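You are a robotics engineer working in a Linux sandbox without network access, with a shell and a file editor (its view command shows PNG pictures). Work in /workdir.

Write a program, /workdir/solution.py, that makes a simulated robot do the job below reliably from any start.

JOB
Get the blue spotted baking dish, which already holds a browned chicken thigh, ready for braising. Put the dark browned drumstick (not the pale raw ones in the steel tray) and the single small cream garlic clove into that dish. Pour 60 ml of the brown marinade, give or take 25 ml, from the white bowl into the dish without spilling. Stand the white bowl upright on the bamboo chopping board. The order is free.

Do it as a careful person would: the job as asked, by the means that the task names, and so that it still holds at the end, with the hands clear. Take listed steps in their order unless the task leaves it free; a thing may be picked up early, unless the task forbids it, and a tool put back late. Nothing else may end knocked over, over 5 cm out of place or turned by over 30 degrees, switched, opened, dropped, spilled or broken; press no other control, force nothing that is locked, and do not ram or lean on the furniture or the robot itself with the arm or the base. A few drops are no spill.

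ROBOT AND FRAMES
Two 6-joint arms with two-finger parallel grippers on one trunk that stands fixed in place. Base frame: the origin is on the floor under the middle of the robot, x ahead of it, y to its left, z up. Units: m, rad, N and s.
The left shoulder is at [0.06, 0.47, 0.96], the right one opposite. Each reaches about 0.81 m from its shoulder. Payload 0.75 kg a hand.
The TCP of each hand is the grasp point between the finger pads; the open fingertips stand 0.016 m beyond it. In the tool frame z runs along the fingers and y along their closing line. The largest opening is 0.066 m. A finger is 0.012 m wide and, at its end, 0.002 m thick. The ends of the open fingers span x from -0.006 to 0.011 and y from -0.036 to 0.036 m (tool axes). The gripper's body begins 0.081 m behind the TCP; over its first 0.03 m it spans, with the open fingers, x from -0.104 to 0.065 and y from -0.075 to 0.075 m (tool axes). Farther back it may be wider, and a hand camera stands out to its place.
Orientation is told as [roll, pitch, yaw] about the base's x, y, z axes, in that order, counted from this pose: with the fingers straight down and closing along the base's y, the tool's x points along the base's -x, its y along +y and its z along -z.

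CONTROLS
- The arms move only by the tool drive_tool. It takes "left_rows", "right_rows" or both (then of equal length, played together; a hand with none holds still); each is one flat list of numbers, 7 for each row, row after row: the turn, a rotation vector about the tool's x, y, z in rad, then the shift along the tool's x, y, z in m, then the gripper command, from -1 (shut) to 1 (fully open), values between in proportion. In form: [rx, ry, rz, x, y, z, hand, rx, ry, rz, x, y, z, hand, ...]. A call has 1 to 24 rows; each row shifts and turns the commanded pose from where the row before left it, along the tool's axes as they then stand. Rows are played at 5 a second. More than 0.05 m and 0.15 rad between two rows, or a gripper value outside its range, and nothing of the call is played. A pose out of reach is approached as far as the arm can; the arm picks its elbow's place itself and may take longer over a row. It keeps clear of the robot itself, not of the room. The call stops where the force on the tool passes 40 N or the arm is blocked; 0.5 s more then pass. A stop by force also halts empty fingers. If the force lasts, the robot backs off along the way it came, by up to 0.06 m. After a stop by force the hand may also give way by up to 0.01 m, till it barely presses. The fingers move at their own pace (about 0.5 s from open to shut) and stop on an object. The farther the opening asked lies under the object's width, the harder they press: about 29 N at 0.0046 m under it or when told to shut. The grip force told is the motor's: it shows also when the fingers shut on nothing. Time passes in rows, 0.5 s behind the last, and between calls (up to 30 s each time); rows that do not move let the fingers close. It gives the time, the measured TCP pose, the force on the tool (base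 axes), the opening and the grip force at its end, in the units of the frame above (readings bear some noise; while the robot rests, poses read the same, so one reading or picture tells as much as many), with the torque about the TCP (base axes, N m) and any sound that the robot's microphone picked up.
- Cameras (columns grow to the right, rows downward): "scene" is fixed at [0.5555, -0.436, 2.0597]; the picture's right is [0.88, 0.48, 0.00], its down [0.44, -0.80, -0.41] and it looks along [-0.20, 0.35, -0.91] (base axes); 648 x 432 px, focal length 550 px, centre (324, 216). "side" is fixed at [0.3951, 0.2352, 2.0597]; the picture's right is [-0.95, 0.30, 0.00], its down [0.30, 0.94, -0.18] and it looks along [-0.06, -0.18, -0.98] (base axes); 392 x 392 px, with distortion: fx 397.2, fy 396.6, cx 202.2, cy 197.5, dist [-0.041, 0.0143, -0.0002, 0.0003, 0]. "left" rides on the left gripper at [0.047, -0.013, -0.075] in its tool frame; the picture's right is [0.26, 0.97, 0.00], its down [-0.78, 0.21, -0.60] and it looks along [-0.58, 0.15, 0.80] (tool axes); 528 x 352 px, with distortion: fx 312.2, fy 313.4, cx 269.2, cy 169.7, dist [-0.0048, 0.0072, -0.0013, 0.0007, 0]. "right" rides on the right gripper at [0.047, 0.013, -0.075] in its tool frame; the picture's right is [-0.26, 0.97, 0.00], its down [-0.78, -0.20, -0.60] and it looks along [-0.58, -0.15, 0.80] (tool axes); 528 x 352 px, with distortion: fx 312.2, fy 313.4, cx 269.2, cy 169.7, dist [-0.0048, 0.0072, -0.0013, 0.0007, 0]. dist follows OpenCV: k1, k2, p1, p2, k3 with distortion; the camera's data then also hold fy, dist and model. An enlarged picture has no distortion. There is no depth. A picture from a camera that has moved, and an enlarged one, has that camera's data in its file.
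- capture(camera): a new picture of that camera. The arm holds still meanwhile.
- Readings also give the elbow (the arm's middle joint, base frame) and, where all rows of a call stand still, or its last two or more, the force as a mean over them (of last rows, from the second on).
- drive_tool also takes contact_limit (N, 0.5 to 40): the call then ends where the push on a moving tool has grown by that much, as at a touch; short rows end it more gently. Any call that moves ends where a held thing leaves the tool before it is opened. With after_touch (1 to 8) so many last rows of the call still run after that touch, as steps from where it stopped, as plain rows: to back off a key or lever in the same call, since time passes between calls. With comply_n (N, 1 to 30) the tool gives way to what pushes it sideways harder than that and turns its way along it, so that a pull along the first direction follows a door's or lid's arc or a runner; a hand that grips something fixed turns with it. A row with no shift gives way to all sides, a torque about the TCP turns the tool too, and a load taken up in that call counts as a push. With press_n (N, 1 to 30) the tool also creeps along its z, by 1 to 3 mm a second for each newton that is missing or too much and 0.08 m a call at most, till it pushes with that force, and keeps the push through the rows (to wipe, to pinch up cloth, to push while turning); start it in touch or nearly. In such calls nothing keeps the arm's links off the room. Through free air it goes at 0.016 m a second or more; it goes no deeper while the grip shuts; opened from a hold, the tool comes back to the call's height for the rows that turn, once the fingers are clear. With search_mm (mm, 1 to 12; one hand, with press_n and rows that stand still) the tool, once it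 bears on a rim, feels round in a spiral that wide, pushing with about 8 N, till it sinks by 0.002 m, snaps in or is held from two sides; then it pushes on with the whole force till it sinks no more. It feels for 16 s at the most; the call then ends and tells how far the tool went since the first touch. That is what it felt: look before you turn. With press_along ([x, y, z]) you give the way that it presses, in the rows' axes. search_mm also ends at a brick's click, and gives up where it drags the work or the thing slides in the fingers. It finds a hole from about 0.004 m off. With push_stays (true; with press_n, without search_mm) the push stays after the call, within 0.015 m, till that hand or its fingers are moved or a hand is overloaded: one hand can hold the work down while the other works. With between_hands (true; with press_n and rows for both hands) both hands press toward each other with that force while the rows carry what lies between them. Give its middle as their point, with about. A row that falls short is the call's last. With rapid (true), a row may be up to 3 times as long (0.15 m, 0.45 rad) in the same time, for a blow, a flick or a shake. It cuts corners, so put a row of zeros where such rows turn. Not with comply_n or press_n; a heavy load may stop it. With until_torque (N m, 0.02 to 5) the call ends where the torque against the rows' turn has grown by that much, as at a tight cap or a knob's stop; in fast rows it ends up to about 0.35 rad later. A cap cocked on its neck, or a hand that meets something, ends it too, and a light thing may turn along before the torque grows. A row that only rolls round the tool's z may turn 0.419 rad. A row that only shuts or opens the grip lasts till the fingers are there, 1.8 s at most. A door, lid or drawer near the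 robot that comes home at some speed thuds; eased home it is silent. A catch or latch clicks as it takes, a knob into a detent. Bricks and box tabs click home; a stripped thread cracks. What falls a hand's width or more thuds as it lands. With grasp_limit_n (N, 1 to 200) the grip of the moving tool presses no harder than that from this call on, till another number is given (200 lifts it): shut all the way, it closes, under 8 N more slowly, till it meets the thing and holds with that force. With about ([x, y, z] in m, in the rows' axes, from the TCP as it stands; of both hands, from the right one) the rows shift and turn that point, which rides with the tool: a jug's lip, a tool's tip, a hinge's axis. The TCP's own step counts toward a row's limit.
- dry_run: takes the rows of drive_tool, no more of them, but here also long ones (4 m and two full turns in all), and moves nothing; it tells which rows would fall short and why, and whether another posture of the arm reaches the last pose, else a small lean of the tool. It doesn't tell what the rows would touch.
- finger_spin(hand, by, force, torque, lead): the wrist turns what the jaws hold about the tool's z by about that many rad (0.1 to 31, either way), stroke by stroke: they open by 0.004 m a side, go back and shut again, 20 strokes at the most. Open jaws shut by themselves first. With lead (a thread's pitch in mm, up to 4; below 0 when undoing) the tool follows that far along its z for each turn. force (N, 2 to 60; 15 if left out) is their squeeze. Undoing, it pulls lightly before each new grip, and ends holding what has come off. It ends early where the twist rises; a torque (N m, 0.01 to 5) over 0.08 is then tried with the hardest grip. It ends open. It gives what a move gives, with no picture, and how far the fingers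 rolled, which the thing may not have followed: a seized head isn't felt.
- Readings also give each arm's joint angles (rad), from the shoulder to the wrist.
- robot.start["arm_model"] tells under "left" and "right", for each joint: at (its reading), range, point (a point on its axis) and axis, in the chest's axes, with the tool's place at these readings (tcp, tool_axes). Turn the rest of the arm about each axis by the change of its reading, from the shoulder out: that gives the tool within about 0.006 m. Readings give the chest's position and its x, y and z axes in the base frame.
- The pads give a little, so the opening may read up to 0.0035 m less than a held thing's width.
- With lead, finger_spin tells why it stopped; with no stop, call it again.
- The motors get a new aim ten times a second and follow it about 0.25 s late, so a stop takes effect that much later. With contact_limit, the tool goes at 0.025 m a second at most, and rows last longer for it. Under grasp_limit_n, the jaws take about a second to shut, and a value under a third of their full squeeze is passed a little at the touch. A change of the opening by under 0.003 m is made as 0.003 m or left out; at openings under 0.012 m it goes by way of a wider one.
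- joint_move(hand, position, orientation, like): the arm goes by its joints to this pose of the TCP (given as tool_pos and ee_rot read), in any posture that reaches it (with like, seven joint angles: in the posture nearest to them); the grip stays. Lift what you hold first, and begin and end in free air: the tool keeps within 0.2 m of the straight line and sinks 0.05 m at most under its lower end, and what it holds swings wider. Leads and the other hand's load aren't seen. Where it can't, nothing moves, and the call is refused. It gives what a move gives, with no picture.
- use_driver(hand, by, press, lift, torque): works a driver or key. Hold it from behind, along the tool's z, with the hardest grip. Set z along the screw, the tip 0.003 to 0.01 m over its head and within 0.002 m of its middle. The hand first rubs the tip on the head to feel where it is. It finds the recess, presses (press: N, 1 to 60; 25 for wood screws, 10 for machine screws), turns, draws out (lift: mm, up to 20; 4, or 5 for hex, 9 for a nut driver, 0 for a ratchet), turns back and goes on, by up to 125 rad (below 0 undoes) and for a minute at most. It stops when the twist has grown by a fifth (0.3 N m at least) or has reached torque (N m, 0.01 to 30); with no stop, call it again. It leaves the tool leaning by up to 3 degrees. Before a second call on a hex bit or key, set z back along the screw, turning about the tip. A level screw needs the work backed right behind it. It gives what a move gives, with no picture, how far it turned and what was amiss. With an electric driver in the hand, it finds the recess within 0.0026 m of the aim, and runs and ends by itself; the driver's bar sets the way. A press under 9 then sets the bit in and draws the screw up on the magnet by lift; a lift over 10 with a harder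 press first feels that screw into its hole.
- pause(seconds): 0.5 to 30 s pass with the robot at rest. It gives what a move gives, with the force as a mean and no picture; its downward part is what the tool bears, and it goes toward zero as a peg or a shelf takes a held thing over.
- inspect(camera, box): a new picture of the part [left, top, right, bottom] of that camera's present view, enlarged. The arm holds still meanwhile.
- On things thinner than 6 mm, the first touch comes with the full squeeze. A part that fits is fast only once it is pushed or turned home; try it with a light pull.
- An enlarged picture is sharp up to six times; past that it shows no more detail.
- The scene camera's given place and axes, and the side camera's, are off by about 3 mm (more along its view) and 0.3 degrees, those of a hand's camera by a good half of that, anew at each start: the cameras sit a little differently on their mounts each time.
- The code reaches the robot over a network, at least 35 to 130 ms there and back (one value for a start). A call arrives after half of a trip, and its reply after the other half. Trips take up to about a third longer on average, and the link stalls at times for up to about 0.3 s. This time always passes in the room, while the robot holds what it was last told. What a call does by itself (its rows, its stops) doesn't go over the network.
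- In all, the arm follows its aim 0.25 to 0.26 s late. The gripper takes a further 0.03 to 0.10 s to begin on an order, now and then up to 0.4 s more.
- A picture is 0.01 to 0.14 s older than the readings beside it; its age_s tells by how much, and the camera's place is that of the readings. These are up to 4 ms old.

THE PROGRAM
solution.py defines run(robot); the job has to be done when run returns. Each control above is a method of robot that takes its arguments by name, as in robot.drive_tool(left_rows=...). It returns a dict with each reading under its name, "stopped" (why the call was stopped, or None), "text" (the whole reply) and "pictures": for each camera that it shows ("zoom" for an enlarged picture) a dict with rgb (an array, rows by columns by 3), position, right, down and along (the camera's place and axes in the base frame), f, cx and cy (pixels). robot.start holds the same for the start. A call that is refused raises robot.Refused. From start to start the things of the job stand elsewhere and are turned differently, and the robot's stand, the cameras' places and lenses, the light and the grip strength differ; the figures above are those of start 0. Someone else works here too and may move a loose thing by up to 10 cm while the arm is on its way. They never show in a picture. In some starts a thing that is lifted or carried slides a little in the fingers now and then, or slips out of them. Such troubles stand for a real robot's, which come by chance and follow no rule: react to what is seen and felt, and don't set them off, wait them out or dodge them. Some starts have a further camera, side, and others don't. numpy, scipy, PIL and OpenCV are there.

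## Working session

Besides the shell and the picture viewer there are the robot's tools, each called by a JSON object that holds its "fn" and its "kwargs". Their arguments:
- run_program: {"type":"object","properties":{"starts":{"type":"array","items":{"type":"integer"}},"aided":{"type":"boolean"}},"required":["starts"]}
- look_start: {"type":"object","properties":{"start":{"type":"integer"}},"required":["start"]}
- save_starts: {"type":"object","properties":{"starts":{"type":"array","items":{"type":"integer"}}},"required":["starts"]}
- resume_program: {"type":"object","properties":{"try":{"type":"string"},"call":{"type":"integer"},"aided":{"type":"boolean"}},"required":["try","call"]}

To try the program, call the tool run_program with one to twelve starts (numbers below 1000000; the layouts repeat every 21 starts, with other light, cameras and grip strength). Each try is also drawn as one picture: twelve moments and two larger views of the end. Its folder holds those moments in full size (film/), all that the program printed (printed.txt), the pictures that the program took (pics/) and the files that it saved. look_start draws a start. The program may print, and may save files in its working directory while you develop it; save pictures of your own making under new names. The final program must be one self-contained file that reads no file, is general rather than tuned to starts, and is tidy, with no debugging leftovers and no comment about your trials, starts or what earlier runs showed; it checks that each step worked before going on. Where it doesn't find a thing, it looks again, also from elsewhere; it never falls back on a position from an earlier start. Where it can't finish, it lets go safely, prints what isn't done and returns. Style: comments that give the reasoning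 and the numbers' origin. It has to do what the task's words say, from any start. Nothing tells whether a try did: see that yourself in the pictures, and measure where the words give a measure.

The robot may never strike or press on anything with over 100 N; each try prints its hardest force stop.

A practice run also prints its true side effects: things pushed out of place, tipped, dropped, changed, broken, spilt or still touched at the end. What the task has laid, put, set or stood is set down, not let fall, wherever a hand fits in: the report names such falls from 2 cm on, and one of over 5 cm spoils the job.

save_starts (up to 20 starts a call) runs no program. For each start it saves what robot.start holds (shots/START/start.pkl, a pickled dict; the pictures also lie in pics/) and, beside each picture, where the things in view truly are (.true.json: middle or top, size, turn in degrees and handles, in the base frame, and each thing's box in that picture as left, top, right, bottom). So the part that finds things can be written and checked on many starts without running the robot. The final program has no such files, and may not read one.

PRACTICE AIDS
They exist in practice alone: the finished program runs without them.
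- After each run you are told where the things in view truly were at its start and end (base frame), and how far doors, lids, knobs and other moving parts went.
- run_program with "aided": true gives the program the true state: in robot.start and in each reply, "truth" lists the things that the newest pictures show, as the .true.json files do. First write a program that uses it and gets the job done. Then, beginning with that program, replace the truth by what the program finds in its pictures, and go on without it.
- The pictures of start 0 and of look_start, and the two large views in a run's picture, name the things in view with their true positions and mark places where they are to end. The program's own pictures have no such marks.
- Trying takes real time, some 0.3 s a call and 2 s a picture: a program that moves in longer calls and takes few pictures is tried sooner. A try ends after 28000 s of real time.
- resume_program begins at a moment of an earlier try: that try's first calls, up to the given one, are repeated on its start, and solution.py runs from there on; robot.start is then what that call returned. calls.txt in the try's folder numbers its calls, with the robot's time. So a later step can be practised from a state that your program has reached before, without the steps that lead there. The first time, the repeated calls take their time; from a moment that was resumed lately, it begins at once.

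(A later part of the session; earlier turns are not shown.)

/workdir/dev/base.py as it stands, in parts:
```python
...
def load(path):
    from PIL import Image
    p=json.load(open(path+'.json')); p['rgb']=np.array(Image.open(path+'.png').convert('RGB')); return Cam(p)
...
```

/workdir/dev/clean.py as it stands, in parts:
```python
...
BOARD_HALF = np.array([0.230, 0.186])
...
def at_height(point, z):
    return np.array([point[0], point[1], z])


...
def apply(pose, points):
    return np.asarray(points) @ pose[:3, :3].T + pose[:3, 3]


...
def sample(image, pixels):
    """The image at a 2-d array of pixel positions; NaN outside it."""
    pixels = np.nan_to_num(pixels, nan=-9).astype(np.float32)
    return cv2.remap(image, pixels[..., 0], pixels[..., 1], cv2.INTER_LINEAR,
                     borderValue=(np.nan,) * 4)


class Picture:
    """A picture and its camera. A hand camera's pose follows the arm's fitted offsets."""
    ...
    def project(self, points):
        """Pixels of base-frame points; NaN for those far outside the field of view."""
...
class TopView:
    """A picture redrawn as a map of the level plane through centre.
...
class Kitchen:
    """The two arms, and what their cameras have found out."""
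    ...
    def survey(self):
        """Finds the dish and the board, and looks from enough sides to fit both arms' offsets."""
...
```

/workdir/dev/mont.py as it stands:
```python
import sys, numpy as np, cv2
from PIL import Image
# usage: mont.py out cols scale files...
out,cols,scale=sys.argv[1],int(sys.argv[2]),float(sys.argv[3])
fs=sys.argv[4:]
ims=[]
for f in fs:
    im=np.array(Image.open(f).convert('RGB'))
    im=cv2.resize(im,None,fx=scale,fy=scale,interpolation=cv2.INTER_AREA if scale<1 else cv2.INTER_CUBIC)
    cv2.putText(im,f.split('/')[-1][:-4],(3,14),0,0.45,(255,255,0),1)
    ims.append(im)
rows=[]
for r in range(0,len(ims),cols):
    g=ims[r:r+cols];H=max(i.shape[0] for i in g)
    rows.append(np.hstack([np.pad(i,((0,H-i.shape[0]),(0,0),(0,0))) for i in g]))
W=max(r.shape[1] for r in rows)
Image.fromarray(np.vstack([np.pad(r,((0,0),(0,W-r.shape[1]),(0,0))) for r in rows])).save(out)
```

{"fn": "run_program", "kwargs": {"starts": [0,8]}}

```text
start 0: the program ran to its end; ended at 23 s after 23 calls; force stops 0; side effects: none; picture: runs/009_start0/film.png
truly, at the start (base frame, m): browned chicken drumstick middle [0.58, -0.191, 0.94], turned -90.0 degrees; spotted baking dish middle [0.45, 0.0, 0.939], turned -105.0 degrees; garlic clove middle [0.42, -0.2, 0.924], turned -90.0 degrees; marinade bowl middle [0.407, 0.343, 0.934], turned 171.0 degrees; chopping board top [0.51, -0.03, 0.918], turned -90.0 degrees; kitchen scale tare button middle [0.384, -0.695, 0.919], slid to -0.0 (shut 0.0, open 0.002); browned chicken thigh middle [0.434, 0.039, 0.946], turned -90.0 degrees; mug middle [0.42, -0.83, 0.947], turned -60.0 degrees; kitchen scale middle [0.47, -0.64, 0.909], turned -90.0 degrees; rice cup middle [0.4,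 -0.46, 0.926], turned -90.0 degrees; bamboo chopping board middle [0.515, -0.032, 0.914], turned -92.0 degrees; mug middle [0.43, -0.96, 0.947], turned -150.0 degrees
truly, at the end (base frame, m): browned chicken drumstick middle [0.58, -0.191, 0.94], turned -90.0 degrees; spotted baking dish middle [0.45, 0.0, 0.939], turned -105.0 degrees; garlic clove middle [0.42, -0.2, 0.924], turned -90.0 degrees; marinade bowl middle [0.407, 0.343, 0.934], turned 171.0 degrees; chopping board top [0.51, -0.03, 0.918], turned -90.0 degrees; bamboo chopping board middle [0.515, -0.032, 0.914], turned -92.0 degrees; glass measuring jug middle [0.78, -0.213, 0.961], turned 67.0 degrees; peppermint tea box middle [0.751, -0.024, 0.964], turned -92.0 degrees; browned chicken thigh middle [0.434, 0.039, 0.946], turned -90.0 degrees; ginger tea box middle [0.815, -0.026, 0.964], turned -92.0 degrees; hibiscus tea box middle [0.755, 0.033, 0.942], turned -92.0 degrees; rice cup middle [0.4, -0.46, 0.926], turned -90.0 degrees; tin lid middle [0.762, 0.098, 0.966], turned -90.0 degrees; lime middle [0.709, -0.495, 0.929], turned -92.0 degrees; herb jar middle [0.822, 0.054, 0.957], turned -90.0 degrees; cocoa box middle [0.877, -0.001, 0.967], turned -92.0 degrees
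truly, parts that move: kitchen scale tare button slides from 0 (shut) to 2 (open) mm: -0 at the start, -0 to -0 on the way, -0 at the end; oven temperature dial turns from 0 (shut) to 260 (open) degrees: 0 at the start, 0 to 0 on the way, 0 at the end; hob four zone key slides from 0 (shut) to 2 (open) mm: -0 at the start, -0 to -0 on the way, -0 at the end; hob three zone key slides from 0 (shut) to 2 (open) mm: -0 at the start, -0 to -0 on the way, -0 at the end
CRASH

start 8: the program ran to its end; ended at 79 s after 68 calls; force stops 0; side effects: none; picture: runs/009_start8/film.png
truly, at the start (base frame, m): browned chicken drumstick middle [0.53, -0.291, 0.94], turned -90.0 degrees; spotted baking dish middle [0.4, -0.1, 0.939], turned -105.0 degrees; garlic clove middle [0.37, -0.3, 0.924], turned -90.0 degrees; marinade bowl middle [0.373, 0.33, 0.934], turned -51.0 degrees; chopping board top [0.46, -0.13, 0.918], turned -90.0 degrees; browned chicken thigh middle [0.384, -0.061, 0.946], turned -90.0 degrees; bamboo chopping board middle [0.465, -0.132, 0.914], turned -92.0 degrees; oven temperature dial middle [0.243, 0.452, 0.806], turned to 0.0 degrees (shut 0.0, open 260.0); hob four zone key middle [0.579, 0.49, 0.906], slid to -0.0 (shut 0.0, open 0.002); hob three zone key middle [0.579, 0.53, 0.906], slid to -0.0 (shut 0.0, open 0.002); hob two zone key middle [0.579, 0.57, 0.906], slid to -0.0 (shut 0.0, open 0.002); hob one zone key middle [0.579, 0.61, 0.906], slid to -0.0 (shut 0.0, open 0.002); rice cup middle [0.35, -0.56, 0.926], turned -90.0 degrees; hob plus key middle [0.579, 0.67, 0.906], slid to -0.0 (shut 0.0, open 0.002); hob minus key middle [0.579, 0.71, 0.906], slid to -0.0 (shut 0.0, open 0.002)
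truly, at the end (base frame, m): browned chicken drumstick middle [0.411, -0.08, 0.947], turned -101.0 degrees; spotted baking dish middle [0.388, -0.061, 0.939], turned -109.0 degrees; garlic clove middle [0.398, -0.137, 0.931], turned -91.0 degrees; marinade bowl middle [0.373, 0.33, 0.934], turned -51.0 degrees; chopping board top [0.46, -0.13, 0.918], turned -90.0 degrees; rice cup middle [0.35, -0.56, 0.926], turned -90.0 degrees; browned chicken thigh middle [0.375, -0.02, 0.946], turned -94.0 degrees; kitchen scale middle [0.42, -0.74, 0.909], turned -90.0 degrees; kitchen scale tare button middle [0.334, -0.795, 0.919], slid to -0.0 (shut 0.0, open 0.002); bamboo chopping board middle [0.465, -0.131, 0.914], turned -91.0 degrees; lime middle [0.637, -0.633, 0.93], turned -92.0 degrees; lime middle [0.659, -0.595, 0.929], turned -92.0 degrees
truly, parts that move: oven temperature dial turns from 0 (shut) to 260 (open) degrees: 0 at the start, 0 to 0 on the way, 0 at the end; hob four zone key slides from 0 (shut) to 2 (open) mm: -0 at the start, -0 to -0 on the way, -0 at the end; hob three zone key slides from 0 (shut) to 2 (open) mm: -0 at the start, -0 to -0 on the way, -0 at the end; hob two zone key slides from 0 (shut) to 2 (open) mm: -0 at the start, -0 to -0 on the way, -0 at the end; hob one zone key slides from 0 (shut) to 2 (open) mm: -0 at the start, -0 to -0 on the way, -0 at the end; hob plus key slides from 0 (shut) to 2 (open) mm: -0 at the start, -0 to -0 on the way, -0 at the end; hob minus key slides from 0 (shut) to 2 (open) mm: -0 at the start, -0 to -0 on the way, -0 at the end; top drawer slides from 0 (shut) to 475 (open) mm: 0 at the start, 0 to 0 on the way, 0 at the end
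```

```bash
cd /workdir; cat runs/009_start0/log.txt | cut -c1-220; cat runs/009_start8/log.txt | cut -c1-220
```

```text
   #4 sight right dish q0.99 raw [ 0.4575 -0.0051  0.9572] [-1.5  2.2] fit [0.4509 0.0069 0.9594] [0.  0.2] off [ 0.   0.1  0.1  1.7 -1.   0.9]
   #7 sight right dish q1.00 raw [0.4482 0.0075 0.9559] [0.4 0.4] fit [0.4523 0.004  0.9585] [0.1 0.2] off [ 0.   0.   0.1  0.5 -1.4  2.4]
   #10 sight right dish q0.99 raw [0.4568 0.0013 0.9588] [-0.1  0.1] fit [0.4559 0.0002 0.959 ] [0.  0.2] off [ 0.  -0.2  0.2  0.4 -1.2  2.5]
board [ 0.108  0.014 -0.041] -0.01999999999999999 [0.4559 0.0002 0.959 ]
   #13 sight right dish q0.99 raw [0.4537 0.0019 0.96  ] [-0.1  0.2] fit [0.453  0.0019 0.9598] [-0.   0.2] off [ 0.  -0.2  0.3  0.6 -1.2  2.4]
   #15 sight left dish q0.88 raw [0.4494 0.0052 0.9582] [ 0.6 -0.5] fit [0.4531 0.0018 0.9595] [ 0.1 -0.2] off [-0.   0.1  0.1 -0.  -0.5  0.7]
Traceback (most recent call last):
  File "solution.py", line 1080, in run
    try: _run(spy)
         ~~~~^^^^^
  File "solution.py", line 1050, in run
    put_in_dish(kitchen, DRUMSTICK)
    ~~~~~~~~~~~^^^^^^^^^^^^^^^^^^^^
  File "solution.py", line 1014, in put_in_dish
    take, put = plan_transfer(arm, food, piece, kitchen.support(last),
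                ~~~~~~~~~~~~~^^^^^^^^^^^^^^^^^^^^^^^^^^^^^^^^^^^^^^^^^
  File "solution.py", line 933, in plan_transfer
    raise Trouble(f"the {food.name} is out of reach")
<run_path>.Trouble: the drumstick is out of reach
calls 23 time 23.1 cpu 1.276450921
   #4 sight right dish q0.99 raw [ 0.3895 -0.1002  0.9601] [ 1.9 -0.1] fit [ 0.4012 -0.1009  0.9593] [0.1 0. ] off [-0.   0.1  0.  -0.9 -0.9 -1.3]
   #7 sight right dish q1.00 raw [ 0.405  -0.1048  0.9617] [-0.3 -0.5] fit [ 0.4019 -0.1012  0.9592] [ 0.  -0.2] off [-0.   0.3 -0.  -0.3 -0.2 -3. ]
   #10 sight right dish q0.96 raw [ 0.4069 -0.098   0.9595] [-0.7 -0.4] fit [ 0.4007 -0.1006  0.9582] [-0.1  0.1] off [-0.   0.2  0.   0.1  0.4 -3.9]
board [ 0.068  -0.03   -0.0402] 1.56 [ 0.4007 -0.1006  0.9582]
   #13 sight right dish q0.98 raw [ 0.3984 -0.0993  0.9589] [-0.8 -0.6] fit [ 0.3976 -0.0998  0.9588] [-0.7 -0.6] off [-0.   0.2 -0.   0.1  0.6 -3.9]
   #15 sight left dish q0.89 raw [ 0.3912 -0.1018  0.9674] [1.2 1.3] fit [ 0.3961 -0.0974  0.9593] [0.1 0.1] off [-0.2  0.3  0.1  1.5  0.3  0.9]
drumstick [ 0.5498 -0.281   0.94  ] [-0.8225 -0.5688  0.    ] take [ 0.3482  0.6771  1.112   0.0581  1.1498 -0.2752] put [ 0.048  -0.02   -0.0118] [ 0.7538  0.6532  1.1207 -0.0337  1.1602  0.159 ]
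close [0.0065 0.0005 0.    ]
at [-0.0011  0.0007 -0.002 ]
width 0.0449
   #33 sight left dish q0.79 raw [ 0.387  -0.0557  0.9584] [-0.1  0.1] fit [ 0.3857 -0.055   0.9586] [-0.1  0.1] off [-0.1  0.3  0.1  1.4  0.7  1.1]
dish moved [-0.0104  0.0429  0.    ] width 0.0417
   #35 sight left dish q0.85 raw [ 0.3857 -0.0549  0.9587] [0.  0.1] fit [ 0.3855 -0.0548  0.9588] [-0.   0.1] off [-0.1  0.3  0.   1.4  0.7  1.1]
dish moved [-0.0002  0.0003  0.    ] width 0.0417
put [ 0.4337 -0.075   0.947 ] [0.0001 0.0016 0.0015] 0.0417
   #42 sight right dish q0.99 raw [ 0.3824 -0.0564  0.9595] [-0.3  0.3] fit [ 0.3833 -0.0564  0.9594] [-0.2  0.2] off [ 0.3  0.3 -0.   0.2  0.5 -3.8]
   #44 sight right dish q0.92 raw [ 0.383  -0.0571  0.959 ] [-0.2 -0.2] fit [ 0.3827 -0.0573  0.9589] [-0.2 -0.1] off [ 0.3  0.3 -0.   0.2  0.6 -3.8]
   #46 sight left dish q0.88 raw [ 0.3803 -0.0545  0.9584] [-0.  -0.1] fit [ 0.3815 -0.0551  0.9586] [-0.1 -0. ] off [-0.4  0.3  0.1  1.5  0.3  0.7]
garlic clove [ 0.3678 -0.2949  0.9245] [-0.006  1.     0.   ] take [ 0.5174  0.265   1.726   0.      1.1506 -1.0594] put [ 0.012  -0.076  -0.0169] [ 0.7891  0.6365  1.15    0.      1.3552 -0.7878]
close [ 0.0014 -0.0002 -0.    ]
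at [-0.0006  0.0002 -0.0003]
width 0.0125
   #60 sight left dish q0.81 raw [ 0.3814 -0.0557  0.9591] [-0.2  0.1] fit [ 0.3811 -0.0554  0.9591] [-0.1  0.1] off [-0.4  0.3  0.   1.4  0.3  0.7]
dish moved [-0.0016  0.0015  0.    ] width 0.0125
put [ 0.3947 -0.133   0.942 ] [-0.0002  0.0011 -0.0025] 0.0125
   #67 sight right dish q0.96 raw [ 0.3825 -0.0573  0.9592] [-0.1  0.1] fit [ 0.3825 -0.0571  0.9592] [-0.1  0.1] off [ 0.4  0.3 -0.1  0.2  0.6 -3.8]
calls 68 time 79.2 cpu 1.472189893
```

View /workdir/runs/009_start8/film.png

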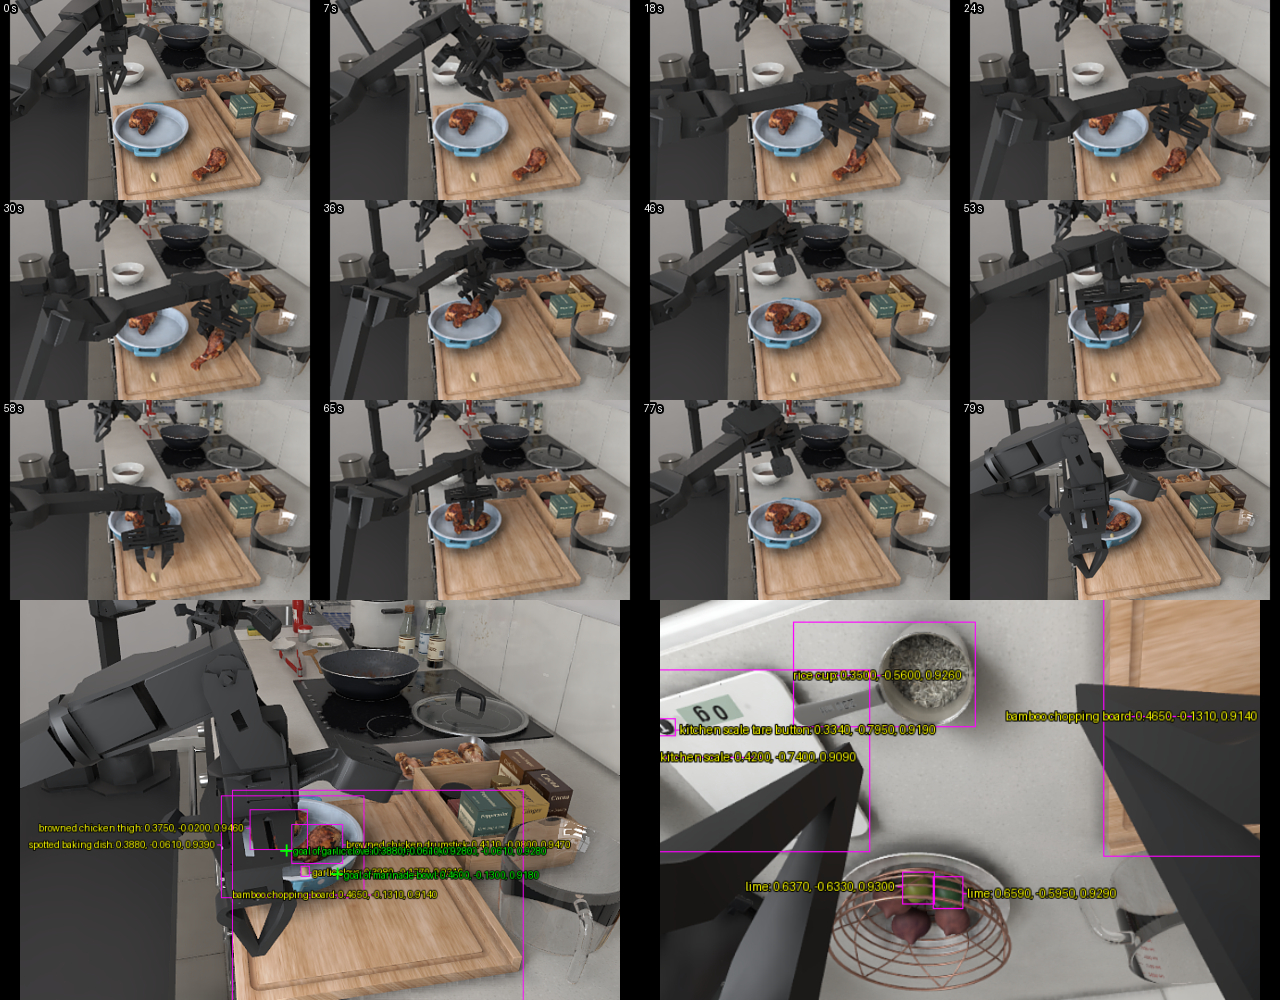

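```bash
cd /workdir; ls runs/009_start8/film runs/009_start8/pics | tr '\n' ' '; sed -n 20,45p runs/009_start8/calls.txt | tr '\n' ';'; python3 - <<'E'
import pickle,glob
from PIL import Image
st,log=pickle.load(open('runs/009_start8/rec.pkl','rb'))
print()
for i in range(25,40):
    n,k,r=log[i]
    if 'right_width' in r: print(i+1,n,r['time'],r['right_tool_pos'],r['right_width'],r['right_finger_force'],r['right_contact_force'])
print(log[31][2]['text'])
fs=sorted(glob.glob('runs/009_start8/film/*'))
print(Image.open(fs[0]).size)
E
python3 dev/mont.py dev/m0.png 2 1.2 $(ls runs/009_start8/film/* | sed -n '5,6p') runs/009_start8/pics/033_zoom.png runs/009_start8/pics/042_zoom.png
```

```text
runs/009_start8/film: 00_0s.png 01_7s.png 02_18s.png 03_24s.png 04_30s.png 05_36s.png 06_46s.png 07_53s.png 08_58s.png 09_65s.png 10_77s.png 11_79s.png  runs/009_start8/pics: 000_left.json 000_left.png 000_right.json 000_right.png 000_scene.json 000_scene.png 000_side.json 000_side.png 002_side.json 002_side.png 004_zoom.json 004_zoom.png 005_right.json 005_right.png 007_zoom.json 007_zoom.png 008_right.json 008_right.png 011_zoom.json 011_zoom.png 012_right.json 012_right.png 014_zoom.json 014_zoom.png 017_zoom.json 017_zoom.png 018_side.json 018_side.png 020_right.json 020_right.png 026_right.json 026_right.png 038_zoom.json 038_zoom.png 041_zoom.json 041_zoom.png 050_zoom.json 050_zoom.png 052_zoom.json 052_zoom.png 054_zoom.json 054_zoom.png 055_side.json 055_side.png 057_right.json 057_right.png 062_right.json 062_right.png 071_zoom.json 071_zoom.png 080_zoom.json 080_zoom.png 20 18.2 s drive_tool;21 19.2 s drive_tool;22 20.1 s drive_tool;23 20.2 s capture;24 21.8 s drive_tool;25 22.7 s drive_tool;26 23.7 s drive_tool;27 25.8 s drive_tool;28 27.7 s drive_tool;29 30.0 s drive_tool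;30 32.5 s drive_tool;31 33.5 s drive_tool;32 34.4 s drive_tool;33 34.5 s inspect;34 35.7 s drive_tool;35 35.8 s inspect;36 37.8 s drive_tool;37 39.1 s drive_tool;38 40.9 s drive_tool;39 42.6 s drive_tool;40 43.9 s drive_tool;41 46.0 s joint_move;42 46.1 s inspect;43 46.9 s joint_move;44 47.0 s inspect;45 48.0 s joint_move;
26 drive_tool 23.7 [0.5484, -0.2888, 0.987] 0.0659 0.1 [-5.7, -1.6, 1.2]
27 drive_tool 25.8 [0.5556, -0.2832, 0.9386] 0.0659 0.0 [3.5, 0.2, 5.1]
28 drive_tool 27.7 [0.5544, -0.2824, 0.9362] 0.0449 18.3 [-5.7, -2.3, 2.8]
29 drive_tool 30.0 [0.5537, -0.2831, 0.9964] 0.0421 19.4 [0.6, 0.1, -9.5]
30 drive_tool 32.5 [0.4454, -0.1179, 1.0055] 0.0417 19.7 [-13.9, -14.6, -7.0]
31 drive_tool 33.5 [0.445, -0.1188, 0.9978] 0.0417 19.8 [3.0, 3.4, 4.1]
32 drive_tool 34.4 [0.448, -0.119, 1.0009] 0.0417 19.7 [-13.7, -11.6, -6.5]
34 drive_tool 35.7 [0.4386, -0.0777, 1.0021] 0.0417 19.5 [-14.1, -16.4, -7.8]
36 drive_tool 37.8 [0.4383, -0.0748, 0.9511] 0.0417 19.5 [3.1, 2.4, 5.4]
37 drive_tool 39.1 [0.438, -0.0748, 0.9502] 0.0534 0.0 [-4.0, -3.5, 2.2]
38 drive_tool 40.9 [0.4281, -0.0795, 1.0035] 0.0534 0.2 [-0.1, -0.2, -8.8]
39 drive_tool 42.6 [0.3855, -0.124, 1.1072] 0.0534 0.1 [1.3, 0.9, -6.9]
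40 drive_tool 43.9 [0.3848, -0.1243, 1.1086] 0.0655 0.2 [5.6, 4.8, -1.4]
time: 34.4
left_tool_pos: [0.2755, 0.0723, 1.2175]
left_ee_rot: [-0.871, 0.433, -0.145]
left_contact_force: [-3.1, 3.5, -1.6]
left_torque: [0.03, -0.05, 0.07]
left_width: 0.0659
left_finger_force: 0.0
left_joint angles: [0.717, 0.133, 0.0, 1.152, 0.909, 1.555, 0.909]
left_elbow: [0.134, 0.4051, 1.25]
right_tool_pos: [0.448, -0.119, 1.0009]
right_ee_rot: [0.016, -0.225, 0.524]
right_contact_force: [-13.7, -11.6, -6.5]
right_torque: [0.15, -0.25, 0.01]
right_width: 0.0417
right_finger_force: 19.7
right_joint angles: [0.749, 0.431, 0.0, 1.18, -0.035, 1.309, 0.227]
right_elbow: [0.1911, -0.3479, 1.208]
right joints allow a turn about the tool's z of: [2.793, -3.142]
chest position: [0.0001, 0.0, 0.9601]
chest axes: [[1.0, 0.0, 0.0], [0.0, 1.0, 0.0], [0.0, 0.0, 1.0]]
(640, 400)Traceback (most recent call last):
  File "/workdir/dev/mont.py", line 8, in <module>
    im=np.array(Image.open(f).convert('RGB'))
                ~~~~~~~~~~^^^
    fp = builtins.open(filename, "rb")
FileNotFoundError: [Errno 2] No such file or directory: 'runs/009_start8/pics/033_zoom.png'
```

View /workdir/dev/m0.png

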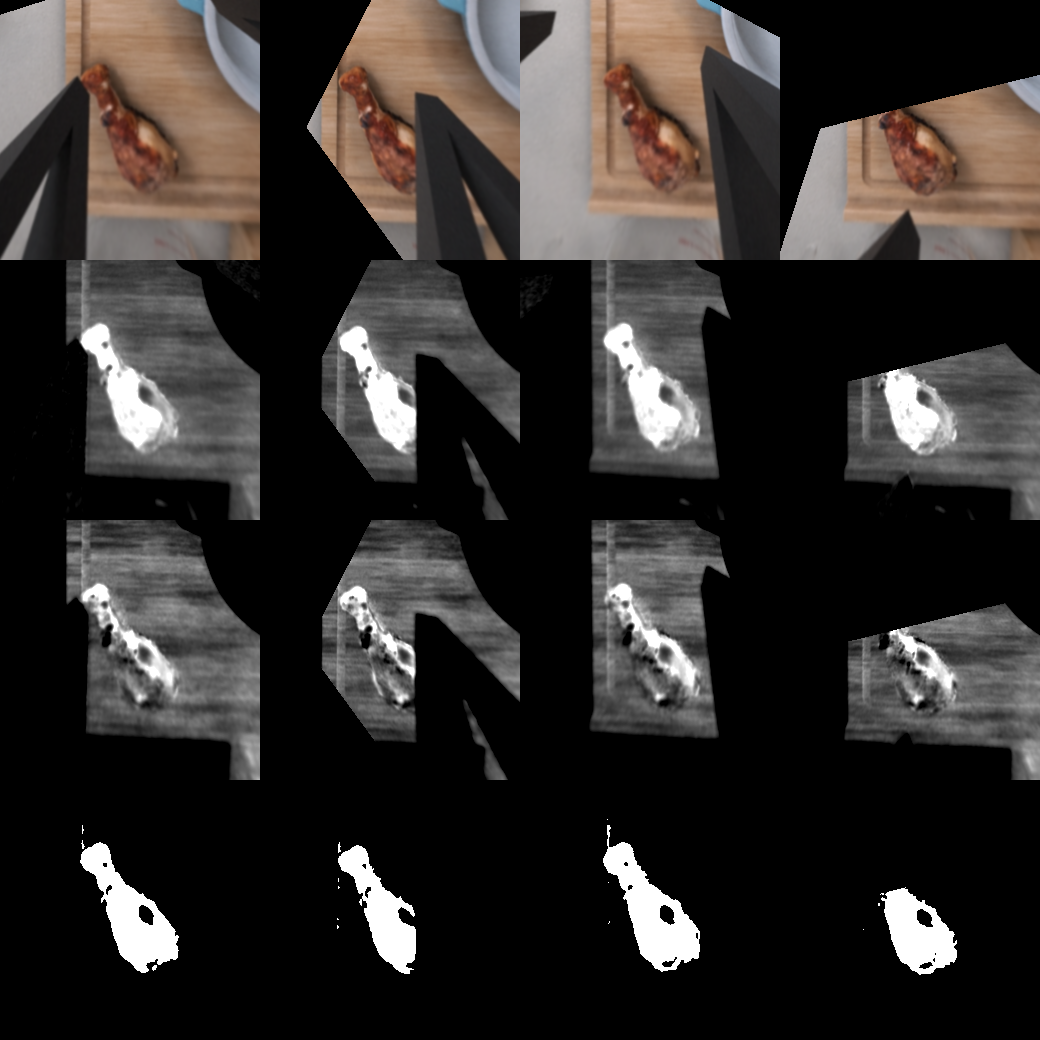

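```bash
cd /workdir; python3 dev/mont.py dev/m1.png 3 0.85 runs/009_start8/film/03* runs/009_start8/film/04* runs/009_start8/film/05* runs/009_start8/pics/026_right.png runs/009_start8/pics/038_zoom.png runs/009_start8/pics/080_zoom.png
```

```text
(no output)
```

View /workdir/dev/m1.png

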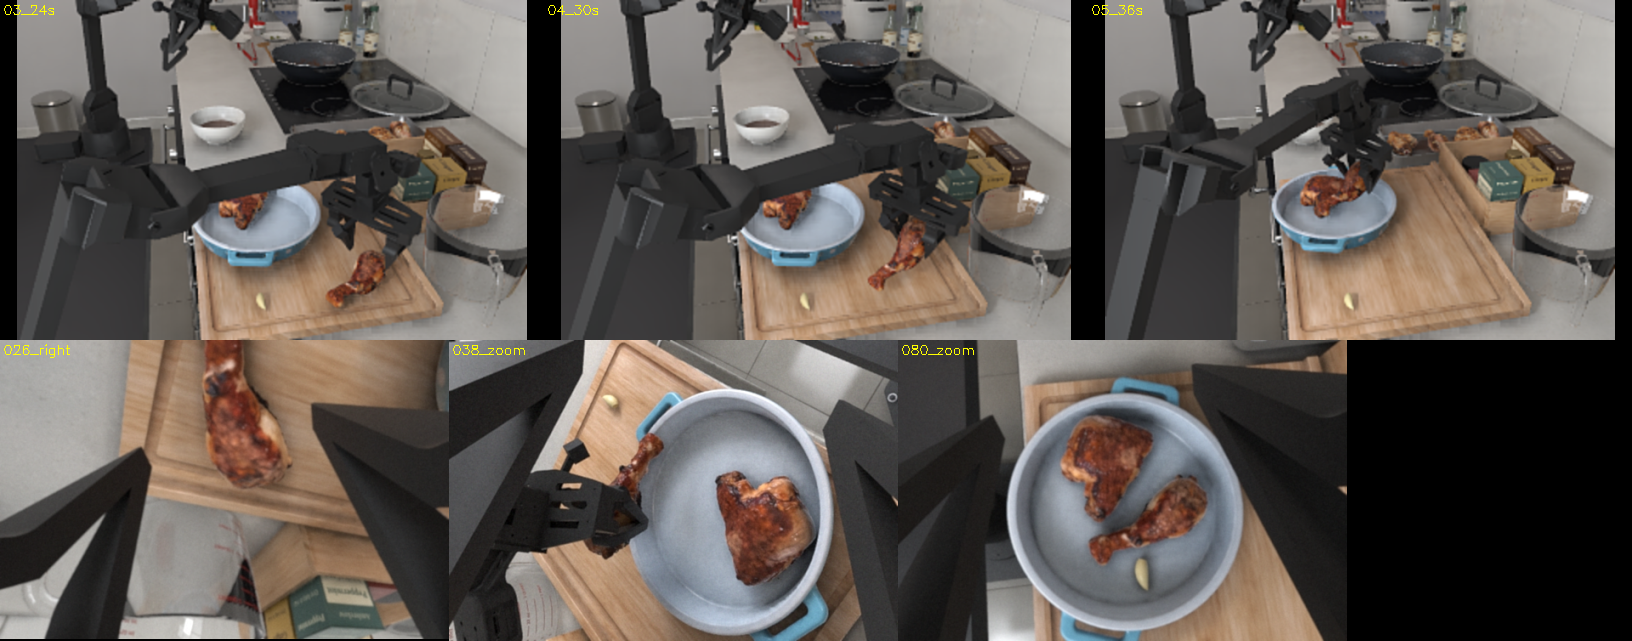

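```bash
cd /workdir; cat > dev/replay.py <<'E'
import sys,pickle,json,glob,os
import numpy as np
np.set_printoptions(precision=4,suppress=True,linewidth=200)
class Refused(Exception): pass
class End(BaseException): pass
class Replay:
    Refused=Refused
    def __init__(s,run):
        s.start,s.rec=pickle.load(open(f'/workdir/runs/{run}/rec.pkl','rb')); s.i=0; s.log=[]
    def __getattr__(s,name):
        def call(**k):
            if s.i>=len(s.rec) or s.rec[s.i][0]!=name: raise End(f'diverged at {s.i}')
            r=s.rec[s.i][2]; s.i+=1; s.log.append(0)
            if isinstance(r,str): raise Refused(r)
            return r
        return call
def module(path='/workdir/dev/clean.py'):
    import types; m=types.ModuleType('m'); exec(compile(open(path).read(),path,'exec'),m.__dict__); return m
def pictures(m,run):
    """kitchen + all hand pictures of a run, by call number"""
    r=Replay(run); k=m.Kitchen(r); P={}
    for i,(n,kw,rep) in enumerate(r.rec):
        if n in('capture','inspect') and not isinstance(rep,str):
            cam=kw['camera']; d=rep['pictures']['zoom' if n=='inspect' else cam]
            P[i+1]=m.Picture(d,getattr(k,cam,None) if cam in('left','right') else None)
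    return k,P
E
cat > dev/t7.py <<'E'
from replay import *
import cv2
m=module(); out=[]
for run in sys.argv[1:]:
    r=Replay(run); k=m.Kitchen(r); keep={}
    fb=m.fit_board
    def spy(p,d): keep['a']=(p,d); return fb(p,d)
    m.fit_board=spy; k.survey(); m.fit_board=fb; P,d=keep['a']
    V=[m.TopView(p,m.at_height(d,m.BOARD_Z),.45,.003) for p in P]
    votes=sum(np.where(v.wood,1.,-1.)*(v.seen&(v.red<.33)) for v in V)
    im=np.dstack([(np.clip(votes,-1,1)+1)*127]*3).astype(np.uint8)
    c=m.apply(k.board,np.array([[x*m.BOARD_HALF[0],y*m.BOARD_HALF[1],0] for x,y in((1,1),(1,-1),(-1,-1),(-1,1))]))
    cv2.polylines(im,[((c[:,:2]-V[0].points[0,0,:2])/.003)[:,::-1].astype(np.int32)],True,(255,0,0))
    out.append(np.hstack([np.nan_to_num(m.sample(p.rgb,p.project(V[0].points))).astype(np.uint8) for p in P]+[im]))
cv2.imwrite('/workdir/dev/m0.png',np.vstack(out)[...,::-1])
E
cd dev; python3 t7.py 009_start0 009_start8
```

```text
(no output)
```

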